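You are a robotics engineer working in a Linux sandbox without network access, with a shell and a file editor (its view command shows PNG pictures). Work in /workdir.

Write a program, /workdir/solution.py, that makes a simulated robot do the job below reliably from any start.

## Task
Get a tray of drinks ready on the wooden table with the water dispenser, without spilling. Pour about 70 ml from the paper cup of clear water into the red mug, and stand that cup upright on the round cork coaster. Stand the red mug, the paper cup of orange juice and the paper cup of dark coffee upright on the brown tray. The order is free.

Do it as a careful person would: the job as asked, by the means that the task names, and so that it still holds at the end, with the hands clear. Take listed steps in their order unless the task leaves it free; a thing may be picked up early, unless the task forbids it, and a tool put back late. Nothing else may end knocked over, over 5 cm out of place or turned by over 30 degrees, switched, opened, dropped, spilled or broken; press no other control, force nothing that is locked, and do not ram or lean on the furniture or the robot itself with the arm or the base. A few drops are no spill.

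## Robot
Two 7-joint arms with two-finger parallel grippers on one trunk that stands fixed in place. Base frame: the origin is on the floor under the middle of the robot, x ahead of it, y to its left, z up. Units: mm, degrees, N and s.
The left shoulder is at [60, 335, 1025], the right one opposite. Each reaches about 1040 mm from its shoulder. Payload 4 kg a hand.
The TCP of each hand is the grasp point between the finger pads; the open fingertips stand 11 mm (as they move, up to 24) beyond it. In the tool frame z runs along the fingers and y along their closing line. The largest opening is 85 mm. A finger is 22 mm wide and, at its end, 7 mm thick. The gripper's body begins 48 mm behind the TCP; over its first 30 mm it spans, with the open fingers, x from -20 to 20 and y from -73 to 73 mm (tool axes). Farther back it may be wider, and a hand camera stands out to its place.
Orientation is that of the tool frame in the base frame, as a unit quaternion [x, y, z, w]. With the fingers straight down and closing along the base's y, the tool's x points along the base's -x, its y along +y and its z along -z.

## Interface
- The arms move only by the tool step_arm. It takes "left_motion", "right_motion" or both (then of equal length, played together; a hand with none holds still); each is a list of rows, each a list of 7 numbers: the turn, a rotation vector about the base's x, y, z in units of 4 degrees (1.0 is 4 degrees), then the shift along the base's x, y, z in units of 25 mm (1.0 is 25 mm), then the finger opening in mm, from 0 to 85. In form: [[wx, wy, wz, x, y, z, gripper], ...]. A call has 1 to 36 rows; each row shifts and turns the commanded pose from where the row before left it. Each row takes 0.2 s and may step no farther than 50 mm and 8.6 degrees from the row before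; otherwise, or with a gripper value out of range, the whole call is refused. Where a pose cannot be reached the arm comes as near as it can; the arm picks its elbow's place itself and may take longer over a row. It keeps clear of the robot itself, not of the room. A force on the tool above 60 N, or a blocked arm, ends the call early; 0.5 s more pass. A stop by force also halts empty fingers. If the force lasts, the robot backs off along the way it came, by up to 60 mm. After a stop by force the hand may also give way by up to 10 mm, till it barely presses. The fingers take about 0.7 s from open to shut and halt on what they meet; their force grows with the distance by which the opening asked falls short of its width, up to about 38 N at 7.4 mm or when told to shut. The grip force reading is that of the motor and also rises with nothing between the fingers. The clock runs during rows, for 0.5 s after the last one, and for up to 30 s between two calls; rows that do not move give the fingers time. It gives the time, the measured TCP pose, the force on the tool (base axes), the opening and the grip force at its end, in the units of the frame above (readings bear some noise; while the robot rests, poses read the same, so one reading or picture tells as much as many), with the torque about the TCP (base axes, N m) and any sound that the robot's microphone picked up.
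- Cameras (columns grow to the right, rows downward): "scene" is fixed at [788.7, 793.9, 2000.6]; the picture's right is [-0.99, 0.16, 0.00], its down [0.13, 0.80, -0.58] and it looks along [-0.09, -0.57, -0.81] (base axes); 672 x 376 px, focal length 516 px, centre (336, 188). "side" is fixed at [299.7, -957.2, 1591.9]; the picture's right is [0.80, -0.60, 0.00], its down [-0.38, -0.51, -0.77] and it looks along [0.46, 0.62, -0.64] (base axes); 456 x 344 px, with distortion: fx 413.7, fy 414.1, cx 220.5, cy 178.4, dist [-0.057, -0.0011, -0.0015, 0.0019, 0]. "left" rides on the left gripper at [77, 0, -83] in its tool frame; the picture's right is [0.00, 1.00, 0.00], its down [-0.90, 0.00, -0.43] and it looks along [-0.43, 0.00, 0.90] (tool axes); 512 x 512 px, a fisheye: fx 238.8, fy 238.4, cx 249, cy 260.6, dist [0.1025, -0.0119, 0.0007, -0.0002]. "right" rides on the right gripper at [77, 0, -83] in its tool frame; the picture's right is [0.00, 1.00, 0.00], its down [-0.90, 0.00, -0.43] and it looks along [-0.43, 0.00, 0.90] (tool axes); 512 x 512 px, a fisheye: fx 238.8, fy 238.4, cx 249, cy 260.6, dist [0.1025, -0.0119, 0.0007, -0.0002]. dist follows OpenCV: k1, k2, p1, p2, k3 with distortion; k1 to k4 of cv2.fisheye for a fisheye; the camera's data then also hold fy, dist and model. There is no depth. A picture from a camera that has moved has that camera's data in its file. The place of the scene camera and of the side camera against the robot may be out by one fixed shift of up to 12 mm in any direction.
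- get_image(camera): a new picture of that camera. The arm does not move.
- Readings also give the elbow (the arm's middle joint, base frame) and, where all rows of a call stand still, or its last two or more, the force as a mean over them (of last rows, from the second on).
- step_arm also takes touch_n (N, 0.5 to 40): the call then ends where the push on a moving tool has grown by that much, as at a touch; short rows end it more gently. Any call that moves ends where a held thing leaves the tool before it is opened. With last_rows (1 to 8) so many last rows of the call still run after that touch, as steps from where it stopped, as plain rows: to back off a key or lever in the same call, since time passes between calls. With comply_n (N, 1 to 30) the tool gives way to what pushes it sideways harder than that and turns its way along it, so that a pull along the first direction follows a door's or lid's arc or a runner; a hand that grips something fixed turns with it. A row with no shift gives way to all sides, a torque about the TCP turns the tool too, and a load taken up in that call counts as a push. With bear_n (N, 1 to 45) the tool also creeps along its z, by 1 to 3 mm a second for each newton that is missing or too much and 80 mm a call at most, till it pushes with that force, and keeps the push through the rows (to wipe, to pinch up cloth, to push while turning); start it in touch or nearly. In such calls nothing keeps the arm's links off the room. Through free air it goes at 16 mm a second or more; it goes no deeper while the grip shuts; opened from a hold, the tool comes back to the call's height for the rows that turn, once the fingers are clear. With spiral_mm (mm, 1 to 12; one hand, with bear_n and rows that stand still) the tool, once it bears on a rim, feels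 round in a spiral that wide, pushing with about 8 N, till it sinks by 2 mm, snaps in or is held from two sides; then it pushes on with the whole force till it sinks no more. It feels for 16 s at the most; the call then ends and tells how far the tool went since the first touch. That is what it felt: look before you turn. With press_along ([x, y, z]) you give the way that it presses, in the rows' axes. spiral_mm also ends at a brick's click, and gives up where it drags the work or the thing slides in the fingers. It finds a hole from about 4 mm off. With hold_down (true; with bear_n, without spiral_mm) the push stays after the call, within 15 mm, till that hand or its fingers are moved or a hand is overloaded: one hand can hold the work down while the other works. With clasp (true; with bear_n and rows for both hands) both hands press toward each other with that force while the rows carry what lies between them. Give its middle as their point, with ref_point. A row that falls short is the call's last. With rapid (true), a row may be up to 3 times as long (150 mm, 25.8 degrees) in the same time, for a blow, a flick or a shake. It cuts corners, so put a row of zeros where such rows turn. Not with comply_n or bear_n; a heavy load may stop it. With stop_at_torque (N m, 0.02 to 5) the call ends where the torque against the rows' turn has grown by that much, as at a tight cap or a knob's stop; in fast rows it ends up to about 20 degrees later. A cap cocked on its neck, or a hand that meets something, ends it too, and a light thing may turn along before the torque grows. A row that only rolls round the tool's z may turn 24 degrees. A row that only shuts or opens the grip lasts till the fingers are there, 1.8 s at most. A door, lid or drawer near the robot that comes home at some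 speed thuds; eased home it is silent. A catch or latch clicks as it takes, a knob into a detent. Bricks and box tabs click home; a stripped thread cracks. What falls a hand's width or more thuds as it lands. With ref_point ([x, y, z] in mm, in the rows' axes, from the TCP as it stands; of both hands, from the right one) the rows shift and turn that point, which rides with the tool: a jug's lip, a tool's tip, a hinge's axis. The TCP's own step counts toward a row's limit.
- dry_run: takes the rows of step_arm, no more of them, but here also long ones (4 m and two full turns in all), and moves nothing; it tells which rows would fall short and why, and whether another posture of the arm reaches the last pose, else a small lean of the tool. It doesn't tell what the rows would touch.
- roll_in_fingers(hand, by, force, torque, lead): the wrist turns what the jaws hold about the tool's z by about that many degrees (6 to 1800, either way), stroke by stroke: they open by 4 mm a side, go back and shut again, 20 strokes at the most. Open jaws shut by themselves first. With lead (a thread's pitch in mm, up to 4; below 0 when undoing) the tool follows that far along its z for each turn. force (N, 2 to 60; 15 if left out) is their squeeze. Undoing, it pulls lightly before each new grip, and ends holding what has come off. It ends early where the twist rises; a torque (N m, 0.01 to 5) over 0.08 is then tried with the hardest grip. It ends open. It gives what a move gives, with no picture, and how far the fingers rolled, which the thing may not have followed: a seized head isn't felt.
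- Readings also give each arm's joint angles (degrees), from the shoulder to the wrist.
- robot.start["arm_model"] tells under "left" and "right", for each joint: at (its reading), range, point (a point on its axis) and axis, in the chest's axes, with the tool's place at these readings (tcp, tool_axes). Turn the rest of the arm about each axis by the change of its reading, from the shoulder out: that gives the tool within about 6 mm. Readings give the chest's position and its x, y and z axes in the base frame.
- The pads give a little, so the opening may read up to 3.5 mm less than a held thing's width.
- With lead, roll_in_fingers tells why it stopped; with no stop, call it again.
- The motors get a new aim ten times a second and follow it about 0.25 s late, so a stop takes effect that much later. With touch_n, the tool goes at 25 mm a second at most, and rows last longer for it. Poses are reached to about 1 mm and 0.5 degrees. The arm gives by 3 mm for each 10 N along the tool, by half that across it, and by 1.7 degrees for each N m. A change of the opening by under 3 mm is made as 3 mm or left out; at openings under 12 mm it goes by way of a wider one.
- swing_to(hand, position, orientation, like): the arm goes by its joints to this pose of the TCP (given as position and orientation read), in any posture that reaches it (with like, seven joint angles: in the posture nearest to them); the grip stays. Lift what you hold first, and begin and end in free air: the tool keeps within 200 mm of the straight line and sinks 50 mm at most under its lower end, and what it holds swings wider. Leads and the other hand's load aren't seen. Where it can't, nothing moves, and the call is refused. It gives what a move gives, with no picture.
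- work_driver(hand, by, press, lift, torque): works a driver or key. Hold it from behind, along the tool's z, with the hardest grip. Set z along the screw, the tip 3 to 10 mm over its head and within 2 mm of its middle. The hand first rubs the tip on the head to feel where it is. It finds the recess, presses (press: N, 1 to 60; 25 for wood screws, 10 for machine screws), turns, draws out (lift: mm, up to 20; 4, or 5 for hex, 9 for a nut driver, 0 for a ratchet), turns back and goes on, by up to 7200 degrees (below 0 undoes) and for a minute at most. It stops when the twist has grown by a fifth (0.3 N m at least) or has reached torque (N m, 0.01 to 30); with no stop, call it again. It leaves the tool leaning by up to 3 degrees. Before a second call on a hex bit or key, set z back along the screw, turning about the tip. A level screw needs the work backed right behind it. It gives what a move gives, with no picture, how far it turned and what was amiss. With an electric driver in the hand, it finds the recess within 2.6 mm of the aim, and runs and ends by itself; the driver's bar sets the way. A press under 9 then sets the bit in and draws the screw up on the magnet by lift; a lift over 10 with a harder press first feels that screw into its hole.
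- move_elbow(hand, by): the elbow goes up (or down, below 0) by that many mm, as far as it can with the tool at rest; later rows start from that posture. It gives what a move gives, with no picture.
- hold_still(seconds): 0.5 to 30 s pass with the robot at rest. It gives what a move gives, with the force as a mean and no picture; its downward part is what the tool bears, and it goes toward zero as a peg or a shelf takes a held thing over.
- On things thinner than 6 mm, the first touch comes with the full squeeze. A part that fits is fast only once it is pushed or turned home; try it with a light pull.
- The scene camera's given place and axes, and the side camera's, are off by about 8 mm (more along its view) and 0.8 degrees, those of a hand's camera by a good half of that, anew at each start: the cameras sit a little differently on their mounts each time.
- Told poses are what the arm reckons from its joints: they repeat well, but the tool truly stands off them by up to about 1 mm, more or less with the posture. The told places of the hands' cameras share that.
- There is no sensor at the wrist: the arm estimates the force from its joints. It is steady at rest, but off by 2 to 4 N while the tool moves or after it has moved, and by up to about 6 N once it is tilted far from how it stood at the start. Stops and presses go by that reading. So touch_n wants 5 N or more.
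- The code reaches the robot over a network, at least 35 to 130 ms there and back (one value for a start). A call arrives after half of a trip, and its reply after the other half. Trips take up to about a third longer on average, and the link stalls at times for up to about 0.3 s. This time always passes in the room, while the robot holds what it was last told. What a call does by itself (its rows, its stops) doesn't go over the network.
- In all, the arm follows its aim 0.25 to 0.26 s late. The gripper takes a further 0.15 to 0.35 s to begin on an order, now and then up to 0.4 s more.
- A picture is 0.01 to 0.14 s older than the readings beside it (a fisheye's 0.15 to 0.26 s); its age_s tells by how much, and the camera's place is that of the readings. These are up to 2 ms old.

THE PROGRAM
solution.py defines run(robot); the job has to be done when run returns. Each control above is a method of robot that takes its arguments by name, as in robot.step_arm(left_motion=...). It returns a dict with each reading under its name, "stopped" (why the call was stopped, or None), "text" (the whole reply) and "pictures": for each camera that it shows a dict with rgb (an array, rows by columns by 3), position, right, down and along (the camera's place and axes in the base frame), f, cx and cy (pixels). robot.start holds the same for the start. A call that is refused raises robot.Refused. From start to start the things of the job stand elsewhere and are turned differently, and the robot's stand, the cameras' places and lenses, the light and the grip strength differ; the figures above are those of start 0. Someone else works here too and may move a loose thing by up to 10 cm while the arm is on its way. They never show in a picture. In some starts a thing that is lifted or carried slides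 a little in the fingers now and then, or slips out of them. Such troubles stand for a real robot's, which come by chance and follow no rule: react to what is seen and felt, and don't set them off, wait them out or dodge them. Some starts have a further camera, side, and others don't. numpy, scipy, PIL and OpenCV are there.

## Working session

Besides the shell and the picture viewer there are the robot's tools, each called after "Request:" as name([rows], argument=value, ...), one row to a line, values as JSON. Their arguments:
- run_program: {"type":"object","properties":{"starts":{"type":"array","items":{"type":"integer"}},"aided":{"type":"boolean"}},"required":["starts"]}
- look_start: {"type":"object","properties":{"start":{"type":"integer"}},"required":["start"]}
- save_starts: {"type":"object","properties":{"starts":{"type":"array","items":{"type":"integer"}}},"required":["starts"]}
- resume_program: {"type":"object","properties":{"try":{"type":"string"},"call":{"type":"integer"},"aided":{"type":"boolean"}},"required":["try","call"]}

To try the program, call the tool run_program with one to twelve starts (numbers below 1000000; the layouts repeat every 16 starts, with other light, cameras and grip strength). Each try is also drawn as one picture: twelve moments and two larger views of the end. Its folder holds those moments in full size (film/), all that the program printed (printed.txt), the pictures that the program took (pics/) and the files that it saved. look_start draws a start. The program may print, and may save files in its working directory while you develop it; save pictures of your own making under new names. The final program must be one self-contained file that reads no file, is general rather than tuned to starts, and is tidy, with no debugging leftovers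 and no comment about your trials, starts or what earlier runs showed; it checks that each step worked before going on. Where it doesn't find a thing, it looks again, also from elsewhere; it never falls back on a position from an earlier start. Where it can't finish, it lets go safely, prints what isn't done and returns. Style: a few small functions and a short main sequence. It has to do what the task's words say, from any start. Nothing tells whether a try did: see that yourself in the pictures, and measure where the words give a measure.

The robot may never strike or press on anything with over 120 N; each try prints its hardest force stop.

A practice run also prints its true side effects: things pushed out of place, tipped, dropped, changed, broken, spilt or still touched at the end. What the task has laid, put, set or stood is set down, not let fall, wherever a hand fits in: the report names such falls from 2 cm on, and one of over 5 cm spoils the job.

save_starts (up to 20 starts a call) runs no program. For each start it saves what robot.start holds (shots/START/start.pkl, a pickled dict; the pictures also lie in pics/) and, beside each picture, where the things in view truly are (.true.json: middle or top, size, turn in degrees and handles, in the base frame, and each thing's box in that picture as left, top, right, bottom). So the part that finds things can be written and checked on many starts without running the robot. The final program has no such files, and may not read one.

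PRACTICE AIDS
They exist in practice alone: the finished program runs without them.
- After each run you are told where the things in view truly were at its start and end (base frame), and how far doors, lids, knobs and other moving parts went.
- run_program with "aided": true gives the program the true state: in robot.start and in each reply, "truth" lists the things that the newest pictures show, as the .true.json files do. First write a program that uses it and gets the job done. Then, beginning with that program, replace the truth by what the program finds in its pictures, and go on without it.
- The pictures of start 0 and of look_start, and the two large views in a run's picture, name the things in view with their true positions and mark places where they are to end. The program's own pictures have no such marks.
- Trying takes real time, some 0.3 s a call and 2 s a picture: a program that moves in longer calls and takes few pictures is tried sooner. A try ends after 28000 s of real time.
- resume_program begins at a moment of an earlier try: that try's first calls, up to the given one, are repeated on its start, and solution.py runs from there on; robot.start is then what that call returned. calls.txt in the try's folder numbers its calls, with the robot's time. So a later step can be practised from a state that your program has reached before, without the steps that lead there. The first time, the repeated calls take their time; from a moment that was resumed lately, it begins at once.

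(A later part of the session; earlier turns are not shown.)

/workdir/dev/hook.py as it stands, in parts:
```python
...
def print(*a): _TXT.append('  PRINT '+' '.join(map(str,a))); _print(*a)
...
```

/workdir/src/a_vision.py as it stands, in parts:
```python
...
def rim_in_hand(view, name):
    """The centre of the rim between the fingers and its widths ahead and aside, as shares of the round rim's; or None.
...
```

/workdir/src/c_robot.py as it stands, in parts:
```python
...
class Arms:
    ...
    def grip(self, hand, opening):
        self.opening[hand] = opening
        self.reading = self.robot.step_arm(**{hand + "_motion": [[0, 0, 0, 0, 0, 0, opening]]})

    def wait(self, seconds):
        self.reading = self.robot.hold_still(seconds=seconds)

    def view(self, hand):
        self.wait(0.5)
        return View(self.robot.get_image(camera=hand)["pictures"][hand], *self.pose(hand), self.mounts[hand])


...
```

```bash
cd /workdir && cat src/b_plan.py; cat dev/hook.py; cat dev/lg.py
```

```text
# ---------------------------------------------------------------- what stands where

DRINKS = ("juice", "coffee", "water", "mug")
TRAY_SLOTS = np.array([[-82.0, -36, 0], [0, 36, 0], [82, -36, 0]])
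TABLE_CELLS = grid([650, -300, TABLE], 900, 10)


def size(name):
    """Radius and height of a vessel."""
    return (MUG_R, MUG_H) if "mug" in name else (CUP_R, CUP_H)


class Scene:
    """What is known of the table. at holds the middle of each vessel's foot, of the coaster, the tray and the taps."""

    def __init__(self):
        self.at, self.doubt = {}, {}
        self.tray_yaw = None
        self.handle_votes = np.zeros(len(HANDLE_WAYS))
        self.wood = np.zeros(TABLE_CELLS.shape[:2], bool)
        self.poured = False

    @property
    def handle(self):
        return HANDLE_WAYS[self.handle_votes.argmax()]

    def with_moved(self, name, place):
        scene = copy.copy(self)
        scene.at = {**self.at, name: place}
        return scene

    def on_tray_axes(self, points):
        return (points - self.at["tray"]) @ turn(self.tray_yaw * UP)

    def support(self, point):
        """The height of what a vessel at that point stands on."""
        if "coaster" in self.at and flat(point - self.at["coaster"]) < COASTER_R:
            return TABLE + COASTER_H
        on_tray = "tray" in self.at and (abs(self.on_tray_axes(point)[:2]) < np.add(TRAY_HALF, TRAY_CORNER)).all()
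        return TABLE + TRAY_FLOOR * on_tray

    def is_home(self, name):
        if name == "water":
            return self.poured and flat(self.at[name] - self.at["coaster"]) < 18
        return (self.poured or name != "mug") and (abs(self.on_tray_axes(self.at[name])[:2]) < [98, 52]).all()

    def homes(self, name):
        """The free places where a vessel may end, with costs that have far tray slots filled first and the mug come last."""
        if name == "water":
            return [(self.at["coaster"], 0)]
        patterns = [self.at["tray"] + (TRAY_SLOTS * [1, side, 1]) @ turn(self.tray_yaw * UP).T for side in (1, -1)]
        others = [self.at[other] for other in DRINKS if other != name]
        free = [[slot for slot in slots if all(flat(slot - other) > 92 for other in others)] for slots in patterns]
        slots = max(free, key=lambda slots: (len(slots), sum(flat(slot - SHOULDER["right"]) for slot in slots)))
        away = [flat(slot - SHOULDER["right"]) for slot in slots]
        wait = 100 if name == "mug" and len(slots) > 1 else 0
        return [(slot, wait + 0.4 * (max(away) - distance)) for slot, distance in zip(slots, away)]

    def bare_spots(self, name):
        """Places on bare table with room to set a vessel down."""
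        wood = ndimage.binary_closing(self.wood, iterations=2)
        spots = TABLE_CELLS[::5, ::5][ndimage.distance_transform_edt(wood)[::5, ::5] >= 6.5]
        beside_tray = flat(np.maximum(abs(self.on_tray_axes(spots)) - [*TRAY_HALF, 0], 0)) > TRAY_CORNER + 70
        roomy = self.clearance(spots[:, None], np.array([MUG_R]), name) > 40
        return spots[beside_tray & roomy & (flat(spots - self.at["coaster"]) > COASTER_R + 70)]

    def posts(self, without):
        """The obstacles as rows of: middle x, y, top, half length, half width, and the radius added round that."""
        x, y, _ = self.at["taps"]
        rows = [[x + 122, y, TABLE + 390, 118, 119, 20], [x + 819, y, 3000, 500, 3000, 0]]
        for name in {*DRINKS, "other mug"} & set(self.at) - {without}:
            radius, height = size(name)
            rows.append([*(self.at[name] + height * UP), 0, 0, radius])
            if "mug" in name:
                rows += handle_posts(self.at[name], self.handle if name == "mug" else -90)
        return np.array(rows)

    def clearance(self, centres, radii, without):
        return clearance(centres, radii, self.posts(without))


def handle_posts(foot, way):
    return [[*(foot + out * heading(way) + (MUG_H - 13) * UP), 0, 0, 9] for out in (50, 68)]


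def clearance(centres, radii, posts):
    """The least gap between a set of balls (the last but one axis of centres) and upright posts."""
    offset = centres[..., None, :] - posts[:, :3]
    aside = flat(np.maximum(abs(offset[..., :2]) - posts[:, 3:5], 0)) - posts[:, 5]
    above = offset[..., 2]
    gap = np.where((aside > 0) & (above > 0), np.hypot(aside, above), np.maximum(aside, above))
    return (gap.min(-1) - radii).min(-1)


# ---------------------------------------------------------------- planning

SHOULDER = {"left": np.array([60.0, 335, 1025]), "right": np.array([60.0, -335, 1025])}
HAND_LENGTH = 309.5
GRIPPER_BALLS = np.array(
    [[x, side * y, z, r] for side in (-1, 1) for x, y, z, r in (
        (0, 45, 2, 10), (0, 49, -16, 12), (0, 54, -33, 15), (0, 53, -62, 22), (0, 20, -68, 22),
        (-42, 12, -92, 19), (-42, 12, -112, 19), (60, 25, -147, 30))]
    + [[79, 0, -97, 29], [0, 0, -100, 40], [0, 0, -150, 40], [0, 0, -200, 44], [0, 0, -255, 48], [0, 0, -309, 55]], float)
GRIP_DEPTH, APPROACH, LIFT = 21.0, 56.0, 125.0
PITCHES, AZIMUTHS, POUR_SIDES = np.arange(20, 61, 10), np.arange(-180, 180, 10), np.array([-45, -20, 20, 45])
Job = namedtuple("Job", "cost hand name pitch azimuth place")


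def tool_axes(azimuth, pitch):
    """Tool orientations with the fingers pitched down, closing level, and the camera on top."""
    azimuth, pitch = np.broadcast_arrays(azimuth, np.radians(pitch))
    cos, sin = np.cos(pitch)[..., None], np.sin(pitch)[..., None]
    ahead = heading(azimuth)
    return np.stack([sin * ahead + cos * UP, heading(azimuth - 90), cos * ahead - sin * UP], -1)


def grip_point(name, foot):
    return foot + (size(name)[1] - GRIP_DEPTH) * UP


def pose_costs(scene, hand, name, tcp, axes, balls=GRIPPER_BALLS):
    """How awkward tool poses are; infinite where out of reach or too near to anything but the named vessel."""
    wrist = tcp - HAND_LENGTH * axes[..., 2] - SHOULDER[hand]
    slack = np.minimum(722 - np.linalg.norm(wrist, axis=-1), flat(wrist) - 255)
    bend = np.degrees(np.arccos(np.clip(np.sum(axes[..., 2] * (heading(bearing(wrist)) - 0.7 * UP), -1) / 1.221, -1, 1)))
    inward = bearing(wrist) * (-1 if hand == "left" else 1)
    reached = (slack > 0) & (bend < 85) & (inward < 68)
    gap = np.zeros(reached.shape)
    centres = np.broadcast_to(tcp, wrist.shape)[reached][:, None] + balls[:, :3] @ np.swapaxes(axes[reached], 1, 2)
    gap[reached] = scene.clearance(centres, balls[:, 3], name)
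    return gap_cost(gap) + 0.3 * np.maximum(50 - slack, 0) + (bend / 18) ** 2


def gap_cost(gap):
    return np.where(gap > 4, 0.1 * np.maximum(30 - gap, 0) ** 2, np.inf)


def stance_costs(scene, hand, name, foot, balls=GRIPPER_BALLS, pitches=PITCHES):
    """By pitch and azimuth, the cost of taking or leaving a vessel at a place."""
    axes = tool_axes(AZIMUTHS, pitches[:, None])
    tcp, back = grip_point(name, foot), -APPROACH * heading(AZIMUTHS)
    shifts = (0, (back + APPROACH * UP) / 2, back + APPROACH * UP, LIFT * UP, back + LIFT * UP)
    return np.max([pose_costs(scene, hand, name, tcp + shift, axes, balls) for shift in shifts], 0)


def handle_in_way(scene, azimuth):
    """Whether a finger that comes along this azimuth meets the mug's handle from the side, and so turns it away."""
    return abs(abs(wrap(scene.handle - azimuth)) - 88) < 38


def pick_costs(scene, hand, name):
    costs = stance_costs(scene, hand, name, scene.at[name]) + (abs(PITCHES[:, None] - 40) / 8) ** 2
    if name != "mug":
        return costs
    axes, tcp = tool_axes(AZIMUTHS, PITCHES[:, None]), grip_point(name, scene.at[name])
    centres = tcp + GRIPPER_BALLS[:, :3] @ np.swapaxes(axes, -1, -2)
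    passing = 0.5 * gap_cost(clearance(centres, GRIPPER_BALLS[:, 3], np.array(handle_posts(scene.at[name], scene.handle))))
    nudging = 150 + abs(wrap(scene.handle - AZIMUTHS)) + pose_costs(scene, hand, name, tcp - APPROACH * heading(AZIMUTHS), axes)
    return costs + np.where(handle_in_way(scene, AZIMUTHS), nudging, passing)


def pour_pose(mug, azimuth, pitch, side, tilt):
    """The tool pose that tilts the held cup to that side of the azimuth, with its lip just over the mug."""
    way = heading(azimuth + side)
    tipped = turn(tilt * np.cross(UP, way).reshape(-1, 3)).reshape(way.shape + (3,))
    lip = mug - 12 * way + (MUG_H + min(14 + 27 / np.tan(np.radians(tilt + 7)), CUP_H + LIFT - MUG_H)) * UP
    return lip - (tipped @ (CUP_R * way + GRIP_DEPTH * UP)[..., None])[..., 0], tipped @ tool_axes(azimuth, pitch)


def pour_costs(scene, hand, pitches=PITCHES):
    """By pitch, azimuth and side, the cost of pouring into the mug."""
    pitch, azimuth, side = np.meshgrid(pitches, AZIMUTHS, POUR_SIDES, indexing="ij")
    poses = [pour_pose(scene.at["mug"], azimuth, pitch, side, tilt) for tilt in (0, 30, 55, 80)]
    return np.max([pose_costs(scene, hand, "water", *pose) for pose in poses], 0)


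def jobs_to(scene, name, places, pouring=False):
    """The ways for one hand to bring a vessel to one of the (place, cost)."""
    for hand in SHOULDER:
        pick = pick_costs(scene, hand, name)
        costs = pick.min(1)
        if pouring and np.isfinite(costs).any():
            costs = costs + pour_costs(scene, hand).min((1, 2))
        for place, extra in places if np.isfinite(costs).any() else ():
            total = costs + stance_costs(scene, hand, name, place).min(1) + extra
            yield from (Job(total[i], hand, name, PITCHES[i], AZIMUTHS[pick[i].argmin()], place)
                        for i in np.flatnonzero(np.isfinite(total)))


def direct_jobs(scene, name):
    """The jobs that finish with a vessel; for a mug that waits for its water, these are the water's."""
    name = "water" if name == "mug" and not scene.poured else name
    return list(jobs_to(scene, name, scene.homes(name), name == "water" and not scene.poured))


def relay_jobs(scene, name, moves):
    """Jobs that set a vessel down on the table where it is easier to go on with."""
    spots = [spot for spot in scene.bare_spots(name) if flat(spot - scene.at[name]) > 60
             and max(flat(spot - shoulder) for shoulder in SHOULDER.values()) < 1000]
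    ease = [sum(np.minimum(np.sort(stance_costs(scene, hand, name, spot).min(0))[:10], 80).mean() for hand in SHOULDER)
            for spot in spots]
    places = []
    for i in np.argsort(ease)[:10]:
        after = min([300, *(job.cost for job in direct_jobs(scene.with_moved(name, spots[i]), name))])
        places.append((spots[i], 30 + after + 0.5 * ease[i] + 100 * moves[name]))
    return list(jobs_to(scene, name, places))


def plan(scene, moves):
    """Yields what may be done next, the best first."""
    pending = [name for name in DRINKS if not scene.is_home(name)]
    jobs = sorted((job for name in pending if scene.poured or name != "mug" for job in direct_jobs(scene, name)), key=lambda job: job.cost)
    yield from (job for job in jobs if job.cost < 60)
    relays = [job for name in pending for job in relay_jobs(scene, name, moves)]
    yield from sorted([job for job in jobs if job.cost >= 60] + relays, key=lambda job: job.cost)


def route(scene, hand, name, start, end, balls=GRIPPER_BALLS):
    """Poses that lead from one level tool pose to another round the shoulder and past the obstacles, or None."""
    def polar(tcp, axes):
        wrist = tcp - HAND_LENGTH * axes[:, 2] - SHOULDER[hand]
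        aside = wrap(bearing(axes[:, 1]) + 90 - bearing(wrist))
        return np.array([flat(wrist), bearing(wrist), wrist[2], aside, np.degrees(np.arctan2(-axes[2, 2], axes[2, 0]))])

    share = np.linspace(0, 1, 13)[:, None]
    detours = np.array([[-back, 0, up, aside, 0] for back in range(0, 300, 50) for up in (0, 70, 140) for aside in (0, -35, 35)])
    steps = polar(*start) * (1 - share) + polar(*end) * share + np.sin(np.pi * share) * detours[:, None]
    radius, way, height, aside, pitch = np.moveaxis(steps, -1, 0)
    axes = tool_axes(way + aside, pitch)
    tcp = SHOULDER[hand] + radius[..., None] * heading(way) + height[..., None] * UP + HAND_LENGTH * axes[..., 2]
    costs = pose_costs(scene, hand, name, tcp, axes, balls)[:, 1:-1]
    costs = costs.max(1) + 0.05 * abs(detours).sum(1)
    best = costs.argmin()
    return [*zip(tcp[best, 1:-1], axes[best, 1:-1]), end] if np.isfinite(costs[best]) else None


def viewpoints(scene, hand, name, place, start, balls):
    """Routes to poses, at the start's pitch, whose camera sees a place past the fingers and what they hold."""
    pitch = np.degrees(np.arctan2(-start[1][2, 2], start[1][2, 0]))
    axes = tool_axes(AZIMUTHS, pitch)
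    ends = []
    for ahead, aside in ((170, 230), (170, -230), (330, 0)):
        tcp = at_height(place, TABLE + 240) - ahead * heading(AZIMUTHS) - aside * heading(AZIMUTHS + 90)
        costs = pose_costs(scene, hand, name, tcp, axes, balls) + 0.05 * (flat(tcp - start[0]) + flat(place - start[0]))
        ends += [(costs[i], tcp[i], axes[i]) for i in np.argsort(costs)[:6:5] if np.isfinite(costs[i])]
    return [end[1:] for end in sorted(ends, key=lambda end: end[0])]


def load_balls(name, pitch, handle=0.0):
    """Balls, in tool axes, round the gripper and a held vessel whose handle points that way from the azimuth."""
    radius, height = size(name)
    balls = [[0, 0, GRIP_DEPTH - height + radius - 6, radius]]
    if name == "mug":
        balls.append([*(66 * heading(handle) - 25 * UP), 14])
    balls = np.array(balls, float)
    return np.vstack([GRIPPER_BALLS, np.column_stack([balls[:, :3] @ tool_axes(0, pitch), balls[:, 3]])])


# ======== dev hook
import pickle as _pk, traceback as _tb, sys as _sys, time as _tm
_LOG=[]; _TXT=[]
np.set_printoptions(precision=1,suppress=True,linewidth=250)
class _Proxy:
    def __init__(s,r): s._r=r; s.start=r.start; s.Refused=r.Refused; s.last=r.start; s.n=0
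    def __getattr__(s,k):
        f=getattr(s._r,k)
        def g(**kw):
            fr=_sys._getframe(1); st=[]
            while fr and len(st)<5: st.append('%s:%d'%(fr.f_code.co_name,fr.f_lineno)); fr=fr.f_back
            s.n+=1
            try: r=f(**kw)
            except Exception as e: _TXT.append('%d REFUSED %s %s'%(s.n,k,e)); raise
            if k=='get_image':
                p=r['pictures'][kw['camera']]
                _LOG.append(dict(n=s.n,cam=kw['camera'],pic=dict(p),last={a:b for a,b in s.last.items() if a not in('pictures','arm_model')},truth=r.get('truth'),stack=st))
                _TXT.append('%d pic %s %s'%(s.n,kw['camera'],st[1:3]))
            elif k=='dry_run': _TXT.append('%d dry %s'%(s.n,r['text'][:300].replace('\n',' ')))
            else:
                s.last=r; h=kw.get('hand') or ('left' if 'left_motion' in kw else 'right' if 'right_motion' in kw else None)
                if h: _TXT.append('%d %.1f %s %s %s F%s gap %s/%s q%s %s %s'%(s.n,r['t'],k,h,r[h+'_position'],r[h+'_wrist_force'],r[h+'_finger_gap'],r[h+'_gripper_force'],np.round(r[h+'_joint angles']).astype(int).tolist(),r['stopped'] or '',[x for x in st if x[:3] not in('fol','go:')][:2]))
                ex=[l for l in r['text'].split('\n') if l and not l.startswith(('t:','left_','right_','chest')) and 'joints allow' not in l]
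                if ex and h: _TXT.append('     ! '+' / '.join(ex)[:300])
            return r
        return g
def _wrap(name,show):
    f=globals().get(name)
    if f is None: return
    def g(*a,**k):
        r=f(*a,**k); t=show(r,*a,**k)
        if t: _TXT.append('  > '+t)
        return r
    globals()[name]=g
_wrap('can_do',lambda r,arms,scene,job:'can_do %s %s'%(r,tuple(job)))
_wrap('note',lambda r,scene,*a,**k:'note '+' '.join('%s%s'%(n,scene.at[n].round(1)) for n in sorted(r))+' handle %d'%scene.handle)
_wrap('calibrate',lambda r,v,m:_LOG.append(dict(mounts=[x.copy() for x in m])))
for _n in ('water_depth','held_offset','held_rim','mug_depth'): _wrap(_n,lambda r,*a,_n=_n,**k:'%s %s'%(_n,r))
_wrap('rim_in_hand',lambda r,v,n:'inhand %s %s'%(n,r and ((r[0]-v.tcp).round(1),np.round(r[1:],2).tolist())))
_run=run; _print=print
def print(*a): _TXT.append('  PRINT '+' '.join(map(str,a))); _print(*a)
def run(robot):
    try: _run(_Proxy(robot))
    except Exception: _TXT.append(_tb.format_exc()); _print(_tb.format_exc()[-500:])
    open('log.txt','w').write('\n'.join(_TXT)); _pk.dump(_LOG,open('log.pkl','wb'))
import sys,pickle,glob; sys.path[:0]=['dev','src']
import numpy as np
exec(open('/workdir/src/a_vision.py').read()+open('/workdir/src/b_plan.py').read())
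np.set_printoptions(precision=1,suppress=True,linewidth=250)
def load(run):
    L=pickle.load(open(f'/workdir/runs/{run}/log.pkl','rb')); m=[e for e in L if 'mounts' in e]
    mounts=dict(zip(('left','right'),m[-1]['mounts'])) if m else {'left':np.zeros(6),'right':np.zeros(6)}
    return [e for e in L if 'pic' in e],mounts
def view(e,mounts):
    h=e['cam']; return View(e['pic'],np.array(e['last'][h+'_position']),Rotation.from_quat(e['last'][h+'_orientation']).as_matrix(),mounts[h])
def montage(es,cols=5,size=380,crop=None,out='/workdir/dev/v.png'):
    ims=[]
    for e in es:
        im=(255*(e['pic']['rgb'][:,:,::-1]/255)**.8*1.15).clip(0,255).astype(np.uint8)
        if crop: im=im[crop[1]:crop[3],crop[0]:crop[2]]
        im=cv2.resize(im,(size,size*im.shape[0]//im.shape[1]),interpolation=cv2.INTER_AREA if size<im.shape[1] else cv2.INTER_CUBIC); im=cv2.copyMakeBorder(im,0,max(0,(size if not crop else 0)-im.shape[0]),0,0,0)
        cv2.putText(im,'%s %d %s'%(e.get('run',''),e['n'],[s for s in e['stack'] if s[:4]!='view'][0]),(3,14),0,.5,(0,255,255)); ims.append(im)
    ims+=[ims[0]*0]*(-len(ims)%cols)
    cv2.imwrite(out,np.vstack([np.hstack(ims[j:j+cols]) for j in range(0,len(ims),cols)]))
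if __name__=='__main__':
    E,m=load(sys.argv[1]); ns=list(map(int,sys.argv[2:])); montage([e for e in E if e['n'] in ns])
```

```bash
cd /workdir && ls runs; grep -n "left the tool" -B6 -A3 runs/008_start1/log.txt | cut -c1-260; echo; grep -n "left the tool" -B6 -A3 runs/008_start3/log.txt | cut -c1-260;  echo; grep -n "left the tool" -B4 -A3 runs/008_start2/log.txt | cut -c1-260
```

```text
002_start0
003_start0
004_start0
004_start1
004_start2
004_start3
004_start4
004_start5
004_start6
004_start7
005_start10
005_start11
005_start12
005_start13
005_start14
005_start15
005_start8
005_start9
006_start0
007_start0
008_start0
008_start1
008_start2
008_start3
008_start4
008_start6
36-36 pic left ['take:796', 'run:848']
37-  > inhand coffee (array([ 1.1,  0.2, 18.1]), [0.91, 0.95])
38-37 78.5 step_arm left [907.9, 174.1, 933.5] F[0.4, 3.3, -2.4] gap 59.1/2.4 q[8, 55, -6, 61, 16, 15, -12]  ['take:797', 'run:848']
39-39 pic left ['take:798', 'run:848']
40-  > inhand coffee (array([ 1.5,  0.1, 17.7]), [0.91, 0.96])
41-40 dry every row is in reach
42:41 82.9 step_arm left [794.9, 21.4, 983.9] F[0.3, 0.7, -1.4] gap 59.1/2.3 q[6, 46, -25, 74, 19, 14, 1] stopped in row 12 (left hand): the held thing left the tool; the commanded pose is now the measured one ['look_for:726', 'put:823']
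43:     ! stopped in row 12 (left hand): the held thing left the tool; the commanded pose is now the measured one
44-Traceback (most recent call last):
45-  File "solution.py", line 906, in run
46-    try: _run(_Proxy(robot))

44-44 pic right ['look_for:727', 'pour:803']
45-  > note coffee[966.2 259.1 750. ] juice[846.4 394.9 750. ] mug[ 654.5 -163.3  750. ] tray[ 718.4 -424.1  754. ] handle 60
46-45 96.2 step_arm right [622.5, -126.7, 934.2] F[0.1, 3.0, -1.9] gap 58.8/2.2 q[86, 66, 76, 102, -18, 22, -59]  ['pour:805', 'run:857']
47-47 pic right ['pour:806', 'run:857']
48-  > inhand water (array([ 0.4, -0.3, 20.6]), [0.9, 0.93])
49-48 100.6 step_arm right [619.5, -121.9, 893.4] F[-0.5, 0.6, -2.8] gap 58.8/2.9 q[60, 42, 49, 97, -26, 30, -42]  ['pour:809', 'run:857']
50:49 103.8 step_arm right [621.6, -123.7, 890.4] F[-0.1, 1.2, -0.8] gap 58.8/2.2 q[44, 39, 37, 92, -33, 40, -33] stopped in row 14 (right hand): the held thing left the tool; the commanded pose is now the measured one ['pour:810', 'run:857']
51:     ! stopped in row 14 (right hand): the held thing left the tool; the commanded pose is now the measured one
52-Traceback (most recent call last):
53-  File "solution.py", line 906, in run
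54-    try: _run(_Proxy(robot))

37-  > inhand coffee (array([ 0.2, -0.1, 18.6]), [1.03, 0.93])
38-34 74.2 step_arm right [558.8, -274.2, 809.9] F[-1.4, 3.7, 0.3] gap 56.8/18.3 q[-44, 51, -47, 123, -14, -8, 71]  ['grip:643', 'take:795']
39-36 pic right ['take:796', 'run:848']
40-  > inhand coffee (array([ 1.1,  1.3, 18.2]), [0.87, 0.99])
41:37 76.8 step_arm right [558.5, -274.3, 817.9] F[-2.4, 2.4, -2.5] gap 57.6/3.2 q[-45, 50, -48, 123, -14, -7, 71] stopped in row 2 (right hand): the held thing left the tool; the commanded pose is now the measured one ['take:797', 'run:848']
42:     ! stopped in row 2 (right hand): the held thing left the tool; the commanded pose is now the measured one
43-  PRINT the right hand did not get through
44-38 79.2 step_arm right [558.4, -273.9, 950.3] F[-2.1, 2.2, -3.7] gap 58.3/1.9 q[-50, 30, -53, 117, -18, 16, 63]  ['run:852', 'run:906']
45-39 dry every row is in reach
```

```bash
cd /workdir && grep -n "grip:" -A4 runs/008_start0/log.txt | cut -c1-230 | head -70; cat runs/008_start0/printed.txt | tail -5; ls runs/008_start0
```

```text
36:35 78.7 step_arm right [692.2, 304.2, 810.2] F[-0.4, 1.2, 1.5] gap 59.1/3.8 q[38, 70, -10, 62, 12, -10, 1]  ['grip:643', 'take:795']
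37-37 pic right ['take:796', 'run:848']
38-  > inhand juice (array([ 0.8,  0.6, 18.9]), [0.88, 0.91])
39-38 82.2 step_arm right [691.7, 303.9, 933.3] F[4.1, 1.7, -2.6] gap 59.1/2.5 q[37, 59, -13, 62, 12, 0, 0]  ['take:797', 'run:848']
40-40 pic right ['take:798', 'run:848']
--
52:51 100.5 step_arm right [932.3, -595.0, 814.1] F[1.8, 0.9, -0.2] gap 84.8/0.1 q[-12, 71, 8, 58, -1, -8, -9]  ['grip:643', 'put:829']
53-52 102.5 step_arm right [879.1, -577.0, 868.4] F[2.7, 0.1, -2.0] gap 84.8/0.0 q[-11, 59, 9, 75, -1, -13, -8]  ['put:832', 'run:858']
54-54 pic right ['put:833', 'run:858']
55-  > note juice[ 932.5 -594.6  754. ] handle 4
56-55 105.6 step_arm right [879.6, -576.5, 938.8] F[2.0, 0.2, -1.1] gap 84.8/0.1 q[-12, 53, 8, 74, 0, -6, -8]  ['put:834', 'run:858']
--
72:70 131.6 step_arm left [931.6, 213.4, 810.8] F[-1.4, 1.3, 3.0] gap 59.5/3.9 q[4, 67, -7, 59, 13, 5, -6]  ['grip:643', 'take:795']
73-72 pic left ['take:796', 'run:848']
74-  > inhand coffee (array([ 1.6, -0.8, 16. ]), [0.89, 0.95])
75-73 135.1 step_arm left [931.3, 213.3, 933.0] F[0.4, 1.0, -1.6] gap 59.1/2.6 q[2, 58, -12, 56, 16, 18, -6]  ['take:797', 'run:848']
76-75 pic left ['take:798', 'run:848']
--
84:82 145.2 step_arm left [750.4, 250.0, 809.0] F[-1.0, 0.6, 1.2] gap 85.2/0.0 q[5, 50, 1, 104, 11, -25, -7]  ['grip:643', 'put:829']
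85-83 147.2 step_arm left [694.7, 259.9, 865.0] F[-0.1, 1.5, -0.2] gap 85.2/0.0 q[5, 40, 2, 115, 13, -25, -8]  ['put:832', 'run:858']
86-85 pic left ['put:833', 'run:858']
87-  > note coaster[728.4  84.8 756. ] coffee[751.5 249.  750. ] handle 4
88-86 150.3 step_arm left [695.1, 259.9, 934.3] F[-0.2, 0.4, 0.1] gap 85.2/0.0 q[2, 31, -3, 113, 15, -14, -10]  ['put:834', 'run:858']
--
105:102 179.7 step_arm right [753.0, 249.4, 810.0] F[0.9, 0.3, 0.7] gap 58.8/3.4 q[37, 70, -6, 50, 20, 10, -15]  ['grip:643', 'take:795']
106-104 pic right ['take:796', 'run:848']
107-  > inhand coffee (array([ 1.6,  1.5, 16.1]), [0.9, 0.96])
108-105 183.2 step_arm right [753.3, 248.7, 932.4] F[0.2, 2.0, -3.0] gap 58.8/2.8 q[36, 61, -11, 47, 19, 22, -11]  ['take:797', 'run:848']
109-107 pic right ['take:798', 'run:848']
--
121:118 200.7 step_arm right [826.0, -620.6, 813.0] F[2.1, -0.2, -0.9] gap 84.8/0.0 q[-20, 60, 2, 76, 20, -6, -20]  ['grip:643', 'put:829']
122-119 202.6 step_arm right [772.2, -601.0, 869.0] F[1.5, -0.2, -0.5] gap 84.8/0.0 q[-20, 49, 3, 90, 19, -8, -20]  ['put:832', 'run:858']
123-121 pic right ['put:833', 'run:858']
124-  > note coffee[ 826.3 -620.3  754. ] juice[ 932.5 -594.6  754. ] handle 4
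125-122 205.9 step_arm right [772.8, -601.3, 938.8] F[1.9, -0.6, -0.5] gap 84.8/0.1 q[-22, 42, -2, 87, 20, 1, -19]  ['put:834', 'run:858']
--
139:135 222.4 step_arm right [763.2, -55.9, 824.3] F[2.9, -0.9, -1.2] gap 79.2/37.9 q[28, 53, 10, 92, 13, -15, -20]  ['grip:643', 'take:795']
140-137 pic right ['take:796', 'run:848']
141-  > inhand mug (array([-0.2, -0. , 20.7]), [1.0, 0.99])
142-138 225.9 step_arm right [763.6, -55.7, 949.3] F[2.5, 0.6, -3.9] gap 79.2/37.9 q[22, 40, 1, 88, 17, 2, -19]  ['take:797', 'run:848']
143-140 pic right ['take:798', 'run:848']
--
151:147 235.7 step_arm right [749.9, -200.2, 824.5] F[2.6, 0.6, -0.1] gap 85.2/0.1 q[19, 49, 12, 103, 13, -22, -19]  ['grip:643', 'put:829']
152-148 237.8 step_arm right [694.9, -209.3, 879.9] F[2.0, 0.0, -0.2] gap 85.2/0.1 q[20, 38, 12, 114, 13, -22, -18]  ['put:832', 'run:858']
153-150 pic right ['put:833', 'run:858']
154-  > note coaster[729.4  83.5 756. ] mug[ 750.1 -200.1  750. ] handle 356
155-151 240.9 step_arm right [694.7, -209.7, 949.4] F[2.7, 1.1, -1.9] gap 85.2/0.0 q[17, 30, 8, 111, 16, -11, -19]  ['put:834', 'run:858']
--
169:164 255.1 step_arm right [908.5, 17.0, 809.5] F[1.6, 1.2, 0.0] gap 59.1/2.7 q[28, 72, 11, 56, 12, -7, -23]  ['grip:643', 'take:795']
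170-166 pic right ['take:796', 'run:848']
171-  > inhand water (array([ 1.5,  0.3, 18.5]), [0.9, 1.0])
172-167 258.7 step_arm right [908.5, 16.4, 934.0] F[1.7, 0.4, -1.7] gap 59.1/2.7 q[24, 61, 3, 56, 15, 3, -19]  ['take:797', 'run:848']
173-169 pic right ['take:798', 'run:848']
--
204:209 327.3 step_arm right [729.4, 84.3, 815.5] F[1.5, 0.1, 0.5] gap 85.2/0.0 q[45, 60, 21, 91, 10, -31, -27]  ['grip:643', 'put:829']
205-210 329.2 step_arm right [680.9, 55.4, 870.7] F[3.7, 0.8, 0.0] gap 85.2/0.0 q[47, 50, 22, 104, 11, -33, -25]  ['put:832', 'run:858']
206-212 pic right ['put:833', 'run:858']
207-  > note coaster[728.9  83.5 756. ] water[731.1  84.6 756. ] handle 356
208-213 332.4 step_arm right [680.5, 54.9, 940.3] F[1.7, 1.2, -0.8] gap 85.2/0.1 q[46, 41, 20, 103, 14, -24, -25]  ['put:834', 'run:858']
--
222:226 346.7 step_arm right [750.4, -200.5, 824.0] F[0.9, 2.9, 0.8] gap 79.2/37.7 q[23, 50, 19, 104, 21, -24, -31]  ['grip:643', 'take:795']
223-228 pic right ['take:796', 'run:848']
224-  > inhand mug (array([-0.8,  0.3, 21. ]), [1.0, 0.99])
225-229 350.2 step_arm right [749.7, -201.7, 949.3] F[2.1, 0.2, -1.4] gap 79.2/37.2 q[15, 35, 6, 100, 29, -6, -32]  ['take:797', 'run:848']
226-231 pic right ['take:798', 'run:848']
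--
238:242 364.6 step_arm right [790.4, -518.7, 828.7] F[1.3, 0.8, 0.7] gap 85.2/0.1 q[-14, 52, 5, 92, 29, -16, -27]  ['grip:643', 'put:829']
239-243 366.6 step_arm right [735.4, -508.1, 884.1] F[2.1, 0.0, 0.3] gap 85.2/0.1 q[-14, 42, 6, 103, 29, -17, -26]  ['put:832', 'run:858']
240-245 pic right ['put:833', 'run:858']
241-  > note coffee[ 826.3 -620.3  754. ] juice[ 932.5 -594.6  754. ] mug[ 790.3 -518.3  754. ] handle 336
calls.txt
film
film.png
log.pkl
log.txt
pics
printed.txt
solution.py
```

```bash
cd /workdir && cat build.sh; cat runs/008_start0/calls.txt | head -5; sed -n 1,35p runs/008_start0/log.txt | cut -c1-200
```

```text
#!/bin/bash
cd /workdir; cat src/a_vision.py src/b_plan.py src/c_robot.py > solution.py
[ "$1" = final ] || cat dev/hook.py $2 >> solution.py
python3 -c "import ast;ast.parse(open('solution.py').read())"; wc -l solution.py
1 2.8 s step_arm
2 12.2 s swing_to
3 14.7 s step_arm
4 23.9 s swing_to
5 24.9 s step_arm
1 2.8 step_arm left [429.5, 334.8, 1239.4] F[1.1, 0.6, -0.8] gap 85.2/0.1 q[-23, 12, -32, 58, 7, 111, 174]  ['survey:704', 'run:840']
2 12.2 swing_to left [430.1, 335.3, 1240.0] F[-0.4, 1.4, 1.0] gap 85.2/0.0 q[-3, -19, 0, 99, -2, 60, 3]  ['swing:638', 'survey:705']
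3 14.7 step_arm right [430.2, -334.9, 1240.7] F[0.8, 0.5, 0.4] gap 85.2/0.0 q[-34, 16, -51, 58, 13, 112, 169]  ['survey:704', 'run:840']
4 23.9 swing_to right [429.9, -334.5, 1240.3] F[2.2, 3.0, -0.4] gap 85.2/0.0 q[-1, -19, 1, 99, -1, 60, 2]  ['swing:638', 'survey:705']
5 24.9 step_arm left [429.8, 335.1, 1240.0] F[-0.5, 0.8, 0.6] gap 85.2/0.0 q[-4, -19, -1, 99, -2, 60, 2]  ['survey:709', 'run:840']
7 pic left ['survey:710', 'run:840']
8 28.5 step_arm left [398.8, 183.7, 1239.6] F[-1.0, 0.7, 0.6] gap 85.2/0.1 q[17, -17, 7, 98, -19, 65, 34]  ['survey:709', 'run:840']
10 pic left ['survey:710', 'run:840']
11 34.2 step_arm left [370.0, 537.1, 1240.0] F[0.7, 0.6, 0.7] gap 85.2/0.1 q[-34, -16, -13, 97, 20, 65, -37]  ['survey:711', 'run:840']
12 37.7 swing_to left [251.3, 861.6, 1095.0] F[1.2, 1.0, 0.0] gap 85.2/0.1 q[-78, 7, -8, 111, 3, 12, -2]  ['swing:638', 'settle:668']
13 38.7 step_arm right [430.1, -336.0, 1240.0] F[3.3, 1.8, -0.5] gap 85.2/0.0 q[-1, -19, 1, 99, -1, 60, 2]  ['survey:709', 'run:840']
15 pic right ['survey:710', 'run:840']
16 42.4 step_arm right [397.9, -184.3, 1239.8] F[1.8, 0.8, 0.2] gap 85.2/0.1 q[19, -18, 8, 99, -18, 64, 32]  ['survey:709', 'run:840']
18 pic right ['survey:710', 'run:840']
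19 48.1 step_arm right [370.3, -535.4, 1239.6] F[0.9, 1.0, -0.9] gap 85.2/0.1 q[-32, -15, -12, 96, 20, 66, -39]  ['survey:709', 'run:840']
21 pic right ['survey:710', 'run:840']
22 50.3 step_arm right [369.9, -537.4, 1239.5] F[0.8, 0.6, -0.9] gap 85.2/0.0 q[-32, -15, -12, 97, 21, 66, -39]  ['survey:711', 'run:840']
23 53.8 swing_to right [252.0, -860.9, 1094.2] F[2.0, -0.6, -0.7] gap 85.2/0.0 q[-77, 7, -8, 111, 4, 12, -3]  ['swing:638', 'settle:668']
  > note coaster[727.7  85.2 756. ] coffee[930.5 213.9 750. ] juice[690.5 303.4 750. ] mug[762.5 -55.8 750. ] other mug[1150.   249.7  750. ] water[906.9  17.7 750. ] handle 4
  > note coaster[727.9  84.7 756. ] coffee[930.1 214.  750. ] juice[690.5 303.4 750. ] mug[762.2 -55.2 750. ] other mug[1150.   249.7  750. ] tray[ 842.7 -585.5  754. ] water[906.7  17.9 750. ] handle
  > note coaster[727.9  84.7 756. ] coffee[930.1 214.  750. ] juice[690.5 303.4 750. ] mug[762.6 -55.1 750. ] tray[ 842.9 -587.5  754. ] water[906.7  17.9 750. ] handle 4
  > note coaster[727.9  84.7 756. ] coffee[930.1 214.  750. ] juice[690.5 303.4 750. ] mug[761.8 -55.3 750. ] other mug[1150.   249.7  750. ] tray[ 842.9 -587.5  754. ] water[906.   17.5 750. ] handle
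  > note tray[ 842.7 -587.8  754. ] handle 4
24 dry every row is in reach
  > can_do True (np.float64(1.9027929952126093), 'right', 'juice', np.int64(30), np.int64(50), array([ 931.9, -595.6,  754. ]))
25 63.5 step_arm right [766.1, -421.7, 1007.4] F[1.7, 1.2, 0.4] gap 85.2/0.1 q[-13, 31, -6, 99, 9, -6, -4]  ['take:786', 'run:848']
26 69.1 step_arm right [653.4, 260.4, 934.6] F[1.2, 0.0, -0.2] gap 85.2/0.0 q[36, 52, -12, 78, 8, -9, 3]  ['take:786', 'run:848']
28 pic right ['take:788', 'run:848']
  > note coffee[932.6 214.  750. ] juice[691.8 304.  750. ] handle 4
29 72.3 step_arm right [655.3, 261.5, 864.7] F[2.0, 1.4, 0.9] gap 85.2/0.0 q[38, 58, -9, 78, 10, -16, 1]  ['take:793', 'run:848']
31 pic right ['take:788', 'run:848']
  > note juice[692.  304.4 750. ] handle 4
32 76.0 step_arm right [692.3, 304.4, 808.9] F[0.3, 1.4, -0.3] gap 85.2/0.1 q[38, 70, -10, 62, 12, -10, 1]  ['take:793', 'run:848']
34 pic right ['take:794', 'run:848']
  > inhand juice (array([ 0. ,  0.4, 19.4]), [1.01, 1.0])
```

```bash
cd /workdir && cat > dev/e_grip.py <<'EOF'

def _run(robot):
    arms=Arms(robot)
    for g in (58,55,52,49,46,43):
        arms.grip("right",g); arms.wait(1.0); r=arms.reading
        v=arms.view("right"); h=rim_in_hand(v,"water")
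        print(g,r["right_finger_gap"],r["right_gripper_force"],h and (np.round(h[0]-v.tcp,1),np.round(h[1:],2)))
    arms.grip("right",85); arms.wait(1); v=arms.view("right"); h=rim_in_hand(v,"water"); print(h and (np.round(h[0]-v.tcp,1),np.round(h[1:],2)))
EOF
./build.sh dev dev/e_grip.py; sed -n 165,169p runs/008_start0/log.txt | cut -c1-150
```

```text
916 solution.py
  > note water[908.5  16.9 750. ] handle 356
161 252.4 step_arm right [908.7, 17.0, 808.5] F[1.4, 0.5, -2.1] gap 85.2/0.2 q[27, 72, 10, 56, 12, -7, -22]  ['take:793', 'run:848']
163 pic right ['take:794', 'run:848']
  > inhand water (array([ 0.7,  0.6, 19.2]), [1.01, 1.0])
164 255.1 step_arm right [908.5, 17.0, 809.5] F[1.6, 1.2, 0.0] gap 59.1/2.7 q[28, 72, 11, 56, 12, -7, -23]  ['grip:643', 'take:795']
```

Request:
resume_program(try="008_start0", call=163, aided=true)

```text
start 0: the program ran to its end; ended at 284 s after 28 calls; force stops 0; side effects: cup broken; picture: runs/009_start0/film.png
truly, at the start (base frame, mm): paper cup middle [908.0, 17.0, 790.0], turned -60.0 degrees; mug middle [780.0, -55.0, 797.0], turned 4.0 degrees; coaster top [729.0, 84.0, 756.0], turned -154.0 degrees; tray top [844.0, -590.0, 754.0], turned -29.0 degrees; paper cup middle [691.0, 304.0, 790.0], turned -19.0 degrees; paper cup middle [932.0, 214.0, 790.0], turned 147.0 degrees
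truly, at the end (base frame, mm): paper cup middle [909.0, 18.0, 790.0], turned -61.0 degrees; mug middle [767.0, -202.0, 797.0], turned -6.0 degrees; coaster top [729.0, 84.0, 756.0], turned -154.0 degrees; tray top [844.0, -590.0, 754.0], turned -29.0 degrees; paper cup middle [933.0, -595.0, 794.0], turned -89.0 degrees; paper cup middle [827.0, -620.0, 794.0], turned 86.0 degrees; coaster middle [729.0, 84.0, 753.0], turned -154.0 degrees; hot tap lever middle [943.0, -185.0, 913.0], turned to -0.0 degrees (shut 0.0, open 13.0); drip grille middle [947.0, -232.0, 776.0], turned -90.0 degrees; drip tray middle [946.0, -232.0, 767.0], turned -90.0 degrees; cold tap lever middle [943.0, -279.0, 913.0], turned to -0.0 degrees (shut 0.0, open 13.0); water dispenser middle [1056.0, -232.0, 933.0], turned -90.0 degrees; mug middle [1150.0, 232.0, 797.0], turned -90.0 degrees; dispenser power switch middle [1027.0, -375.0, 990.0], turned to -12.0 degrees (shut -12.0, open 12.0)
truly, parts that move: cold tap lever turns from 0 (shut) to 13 (open) degrees: -0 at the start, -0 to -0 on the way, -0 at the end; dispenser power switch turns from -12 (shut) to 12 (open) degrees: -12 at the start, -12 to -12 on the way, -12 at the end; dispenser heat switch turns from -12 (shut) to 12 (open) degrees: -12 at the start, -12 to -12 on the way, -12 at the end; hot tap lever turns from 0 (shut) to 13 (open) degrees: -0 at the start, -0 to -0 on the way, -0 at the end
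58 59.1 3.3 (array([ 0.7,  3.9, 15.1]), array([0.9, 1. ]))
55 55.2 1.5 (array([ 1.3,  4.4, 17.6]), array([0.9, 1. ]))
52 52.4 2.7 (array([ 1.5,  4.5, 16.5]), array([0.8, 1. ]))
49 50.1 5.5 (array([ 1.5,  4.8, 16. ]), array([0.8, 1. ]))
46 48.4 6.9 (array([ 1.7,  4.7, 16. ]), array([0.8, 1. ]))
43 45.2 9.3 (array([ 2.6,  5.1, 14.6]), array([0.7, 1. ]))
(array([ 0.8,  5.1, 17. ]), array([0.9, 1. ]))
```

```bash
cd /workdir && cat runs/009_start0/log.txt | cut -c1-220; python3 dev/lg.py 009_start0 4 8 12 16 20 24 28; cat runs/009_start0/calls.txt | tail -30 | head -12
```

```text
1 255.0 step_arm right [908.6, 17.1, 809.7] F[1.5, 0.5, -0.7] gap 59.1/3.1 q[28, 72, 11, 56, 12, -7, -23]  ['grip:643', '_run:913']
4 pic right ['_run:914', 'run:906']
  > inhand water (array([ 0.7,  3.9, 15.1]), [0.9, 1.0])
  PRINT 58 59.1 3.3 (array([ 0.7,  3.9, 15.1]), array([0.9, 1. ]))
5 259.6 step_arm right [908.4, 17.0, 810.2] F[0.2, 0.5, 1.6] gap 48.8/11.5 q[28, 72, 11, 56, 12, -7, -23]  ['grip:643', '_run:913']
     ! heard: crack
8 pic right ['_run:914', 'run:906']
  > inhand water (array([ 1.3,  4.4, 17.6]), [0.86, 0.99])
  PRINT 55 55.2 1.5 (array([ 1.3,  4.4, 17.6]), array([0.9, 1. ]))
9 263.5 step_arm right [909.2, 16.6, 808.6] F[1.7, 0.9, -1.1] gap 52.4/4.0 q[28, 72, 11, 56, 12, -7, -23]  ['grip:643', '_run:913']
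12 pic right ['_run:914', 'run:906']
  > inhand water (array([ 1.5,  4.5, 16.5]), [0.81, 0.97])
  PRINT 52 52.4 2.7 (array([ 1.5,  4.5, 16.5]), array([0.8, 1. ]))
13 267.5 step_arm right [908.3, 16.8, 808.8] F[1.1, 0.7, -0.5] gap 50.1/5.7 q[28, 72, 11, 56, 12, -8, -23]  ['grip:643', '_run:913']
16 pic right ['_run:914', 'run:906']
  > inhand water (array([ 1.5,  4.8, 16. ]), [0.78, 0.99])
  PRINT 49 50.1 5.5 (array([ 1.5,  4.8, 16. ]), array([0.8, 1. ]))
17 272.4 step_arm right [908.6, 16.6, 808.7] F[1.2, 1.0, -0.3] gap 48.4/6.9 q[28, 72, 11, 56, 12, -8, -23]  ['grip:643', '_run:913']
20 pic right ['_run:914', 'run:906']
  > inhand water (array([ 1.7,  4.7, 16. ]), [0.75, 1.0])
  PRINT 46 48.4 6.9 (array([ 1.7,  4.7, 16. ]), array([0.8, 1. ]))
21 276.6 step_arm right [908.5, 16.4, 809.0] F[0.8, 0.7, -0.1] gap 44.9/10.1 q[28, 72, 12, 56, 12, -8, -23]  ['grip:643', '_run:913']
24 pic right ['_run:914', 'run:906']
  > inhand water (array([ 2.6,  5.1, 14.6]), [0.71, 1.0])
  PRINT 43 45.2 9.3 (array([ 2.6,  5.1, 14.6]), array([0.7, 1. ]))
25 280.9 step_arm right [908.4, 16.6, 808.6] F[1.2, 0.9, -0.2] gap 85.2/0.1 q[28, 72, 12, 56, 11, -8, -23]  ['grip:643', '_run:916']
28 pic right ['_run:916', 'run:906']
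  > inhand water (array([ 0.8,  5.1, 17. ]), [0.86, 0.99])
  PRINT (array([ 0.8,  5.1, 17. ]), array([0.9, 1. ]))
162 253.5 s hold_still
163 253.6 s get_image
164 255.0 s step_arm
165 256.5 s hold_still
166 257.6 s hold_still
167 257.7 s get_image
168 259.6 s step_arm
169 261.1 s hold_still
170 262.2 s hold_still
171 262.3 s get_image
172 263.5 s step_arm
173 265.1 s hold_still
```

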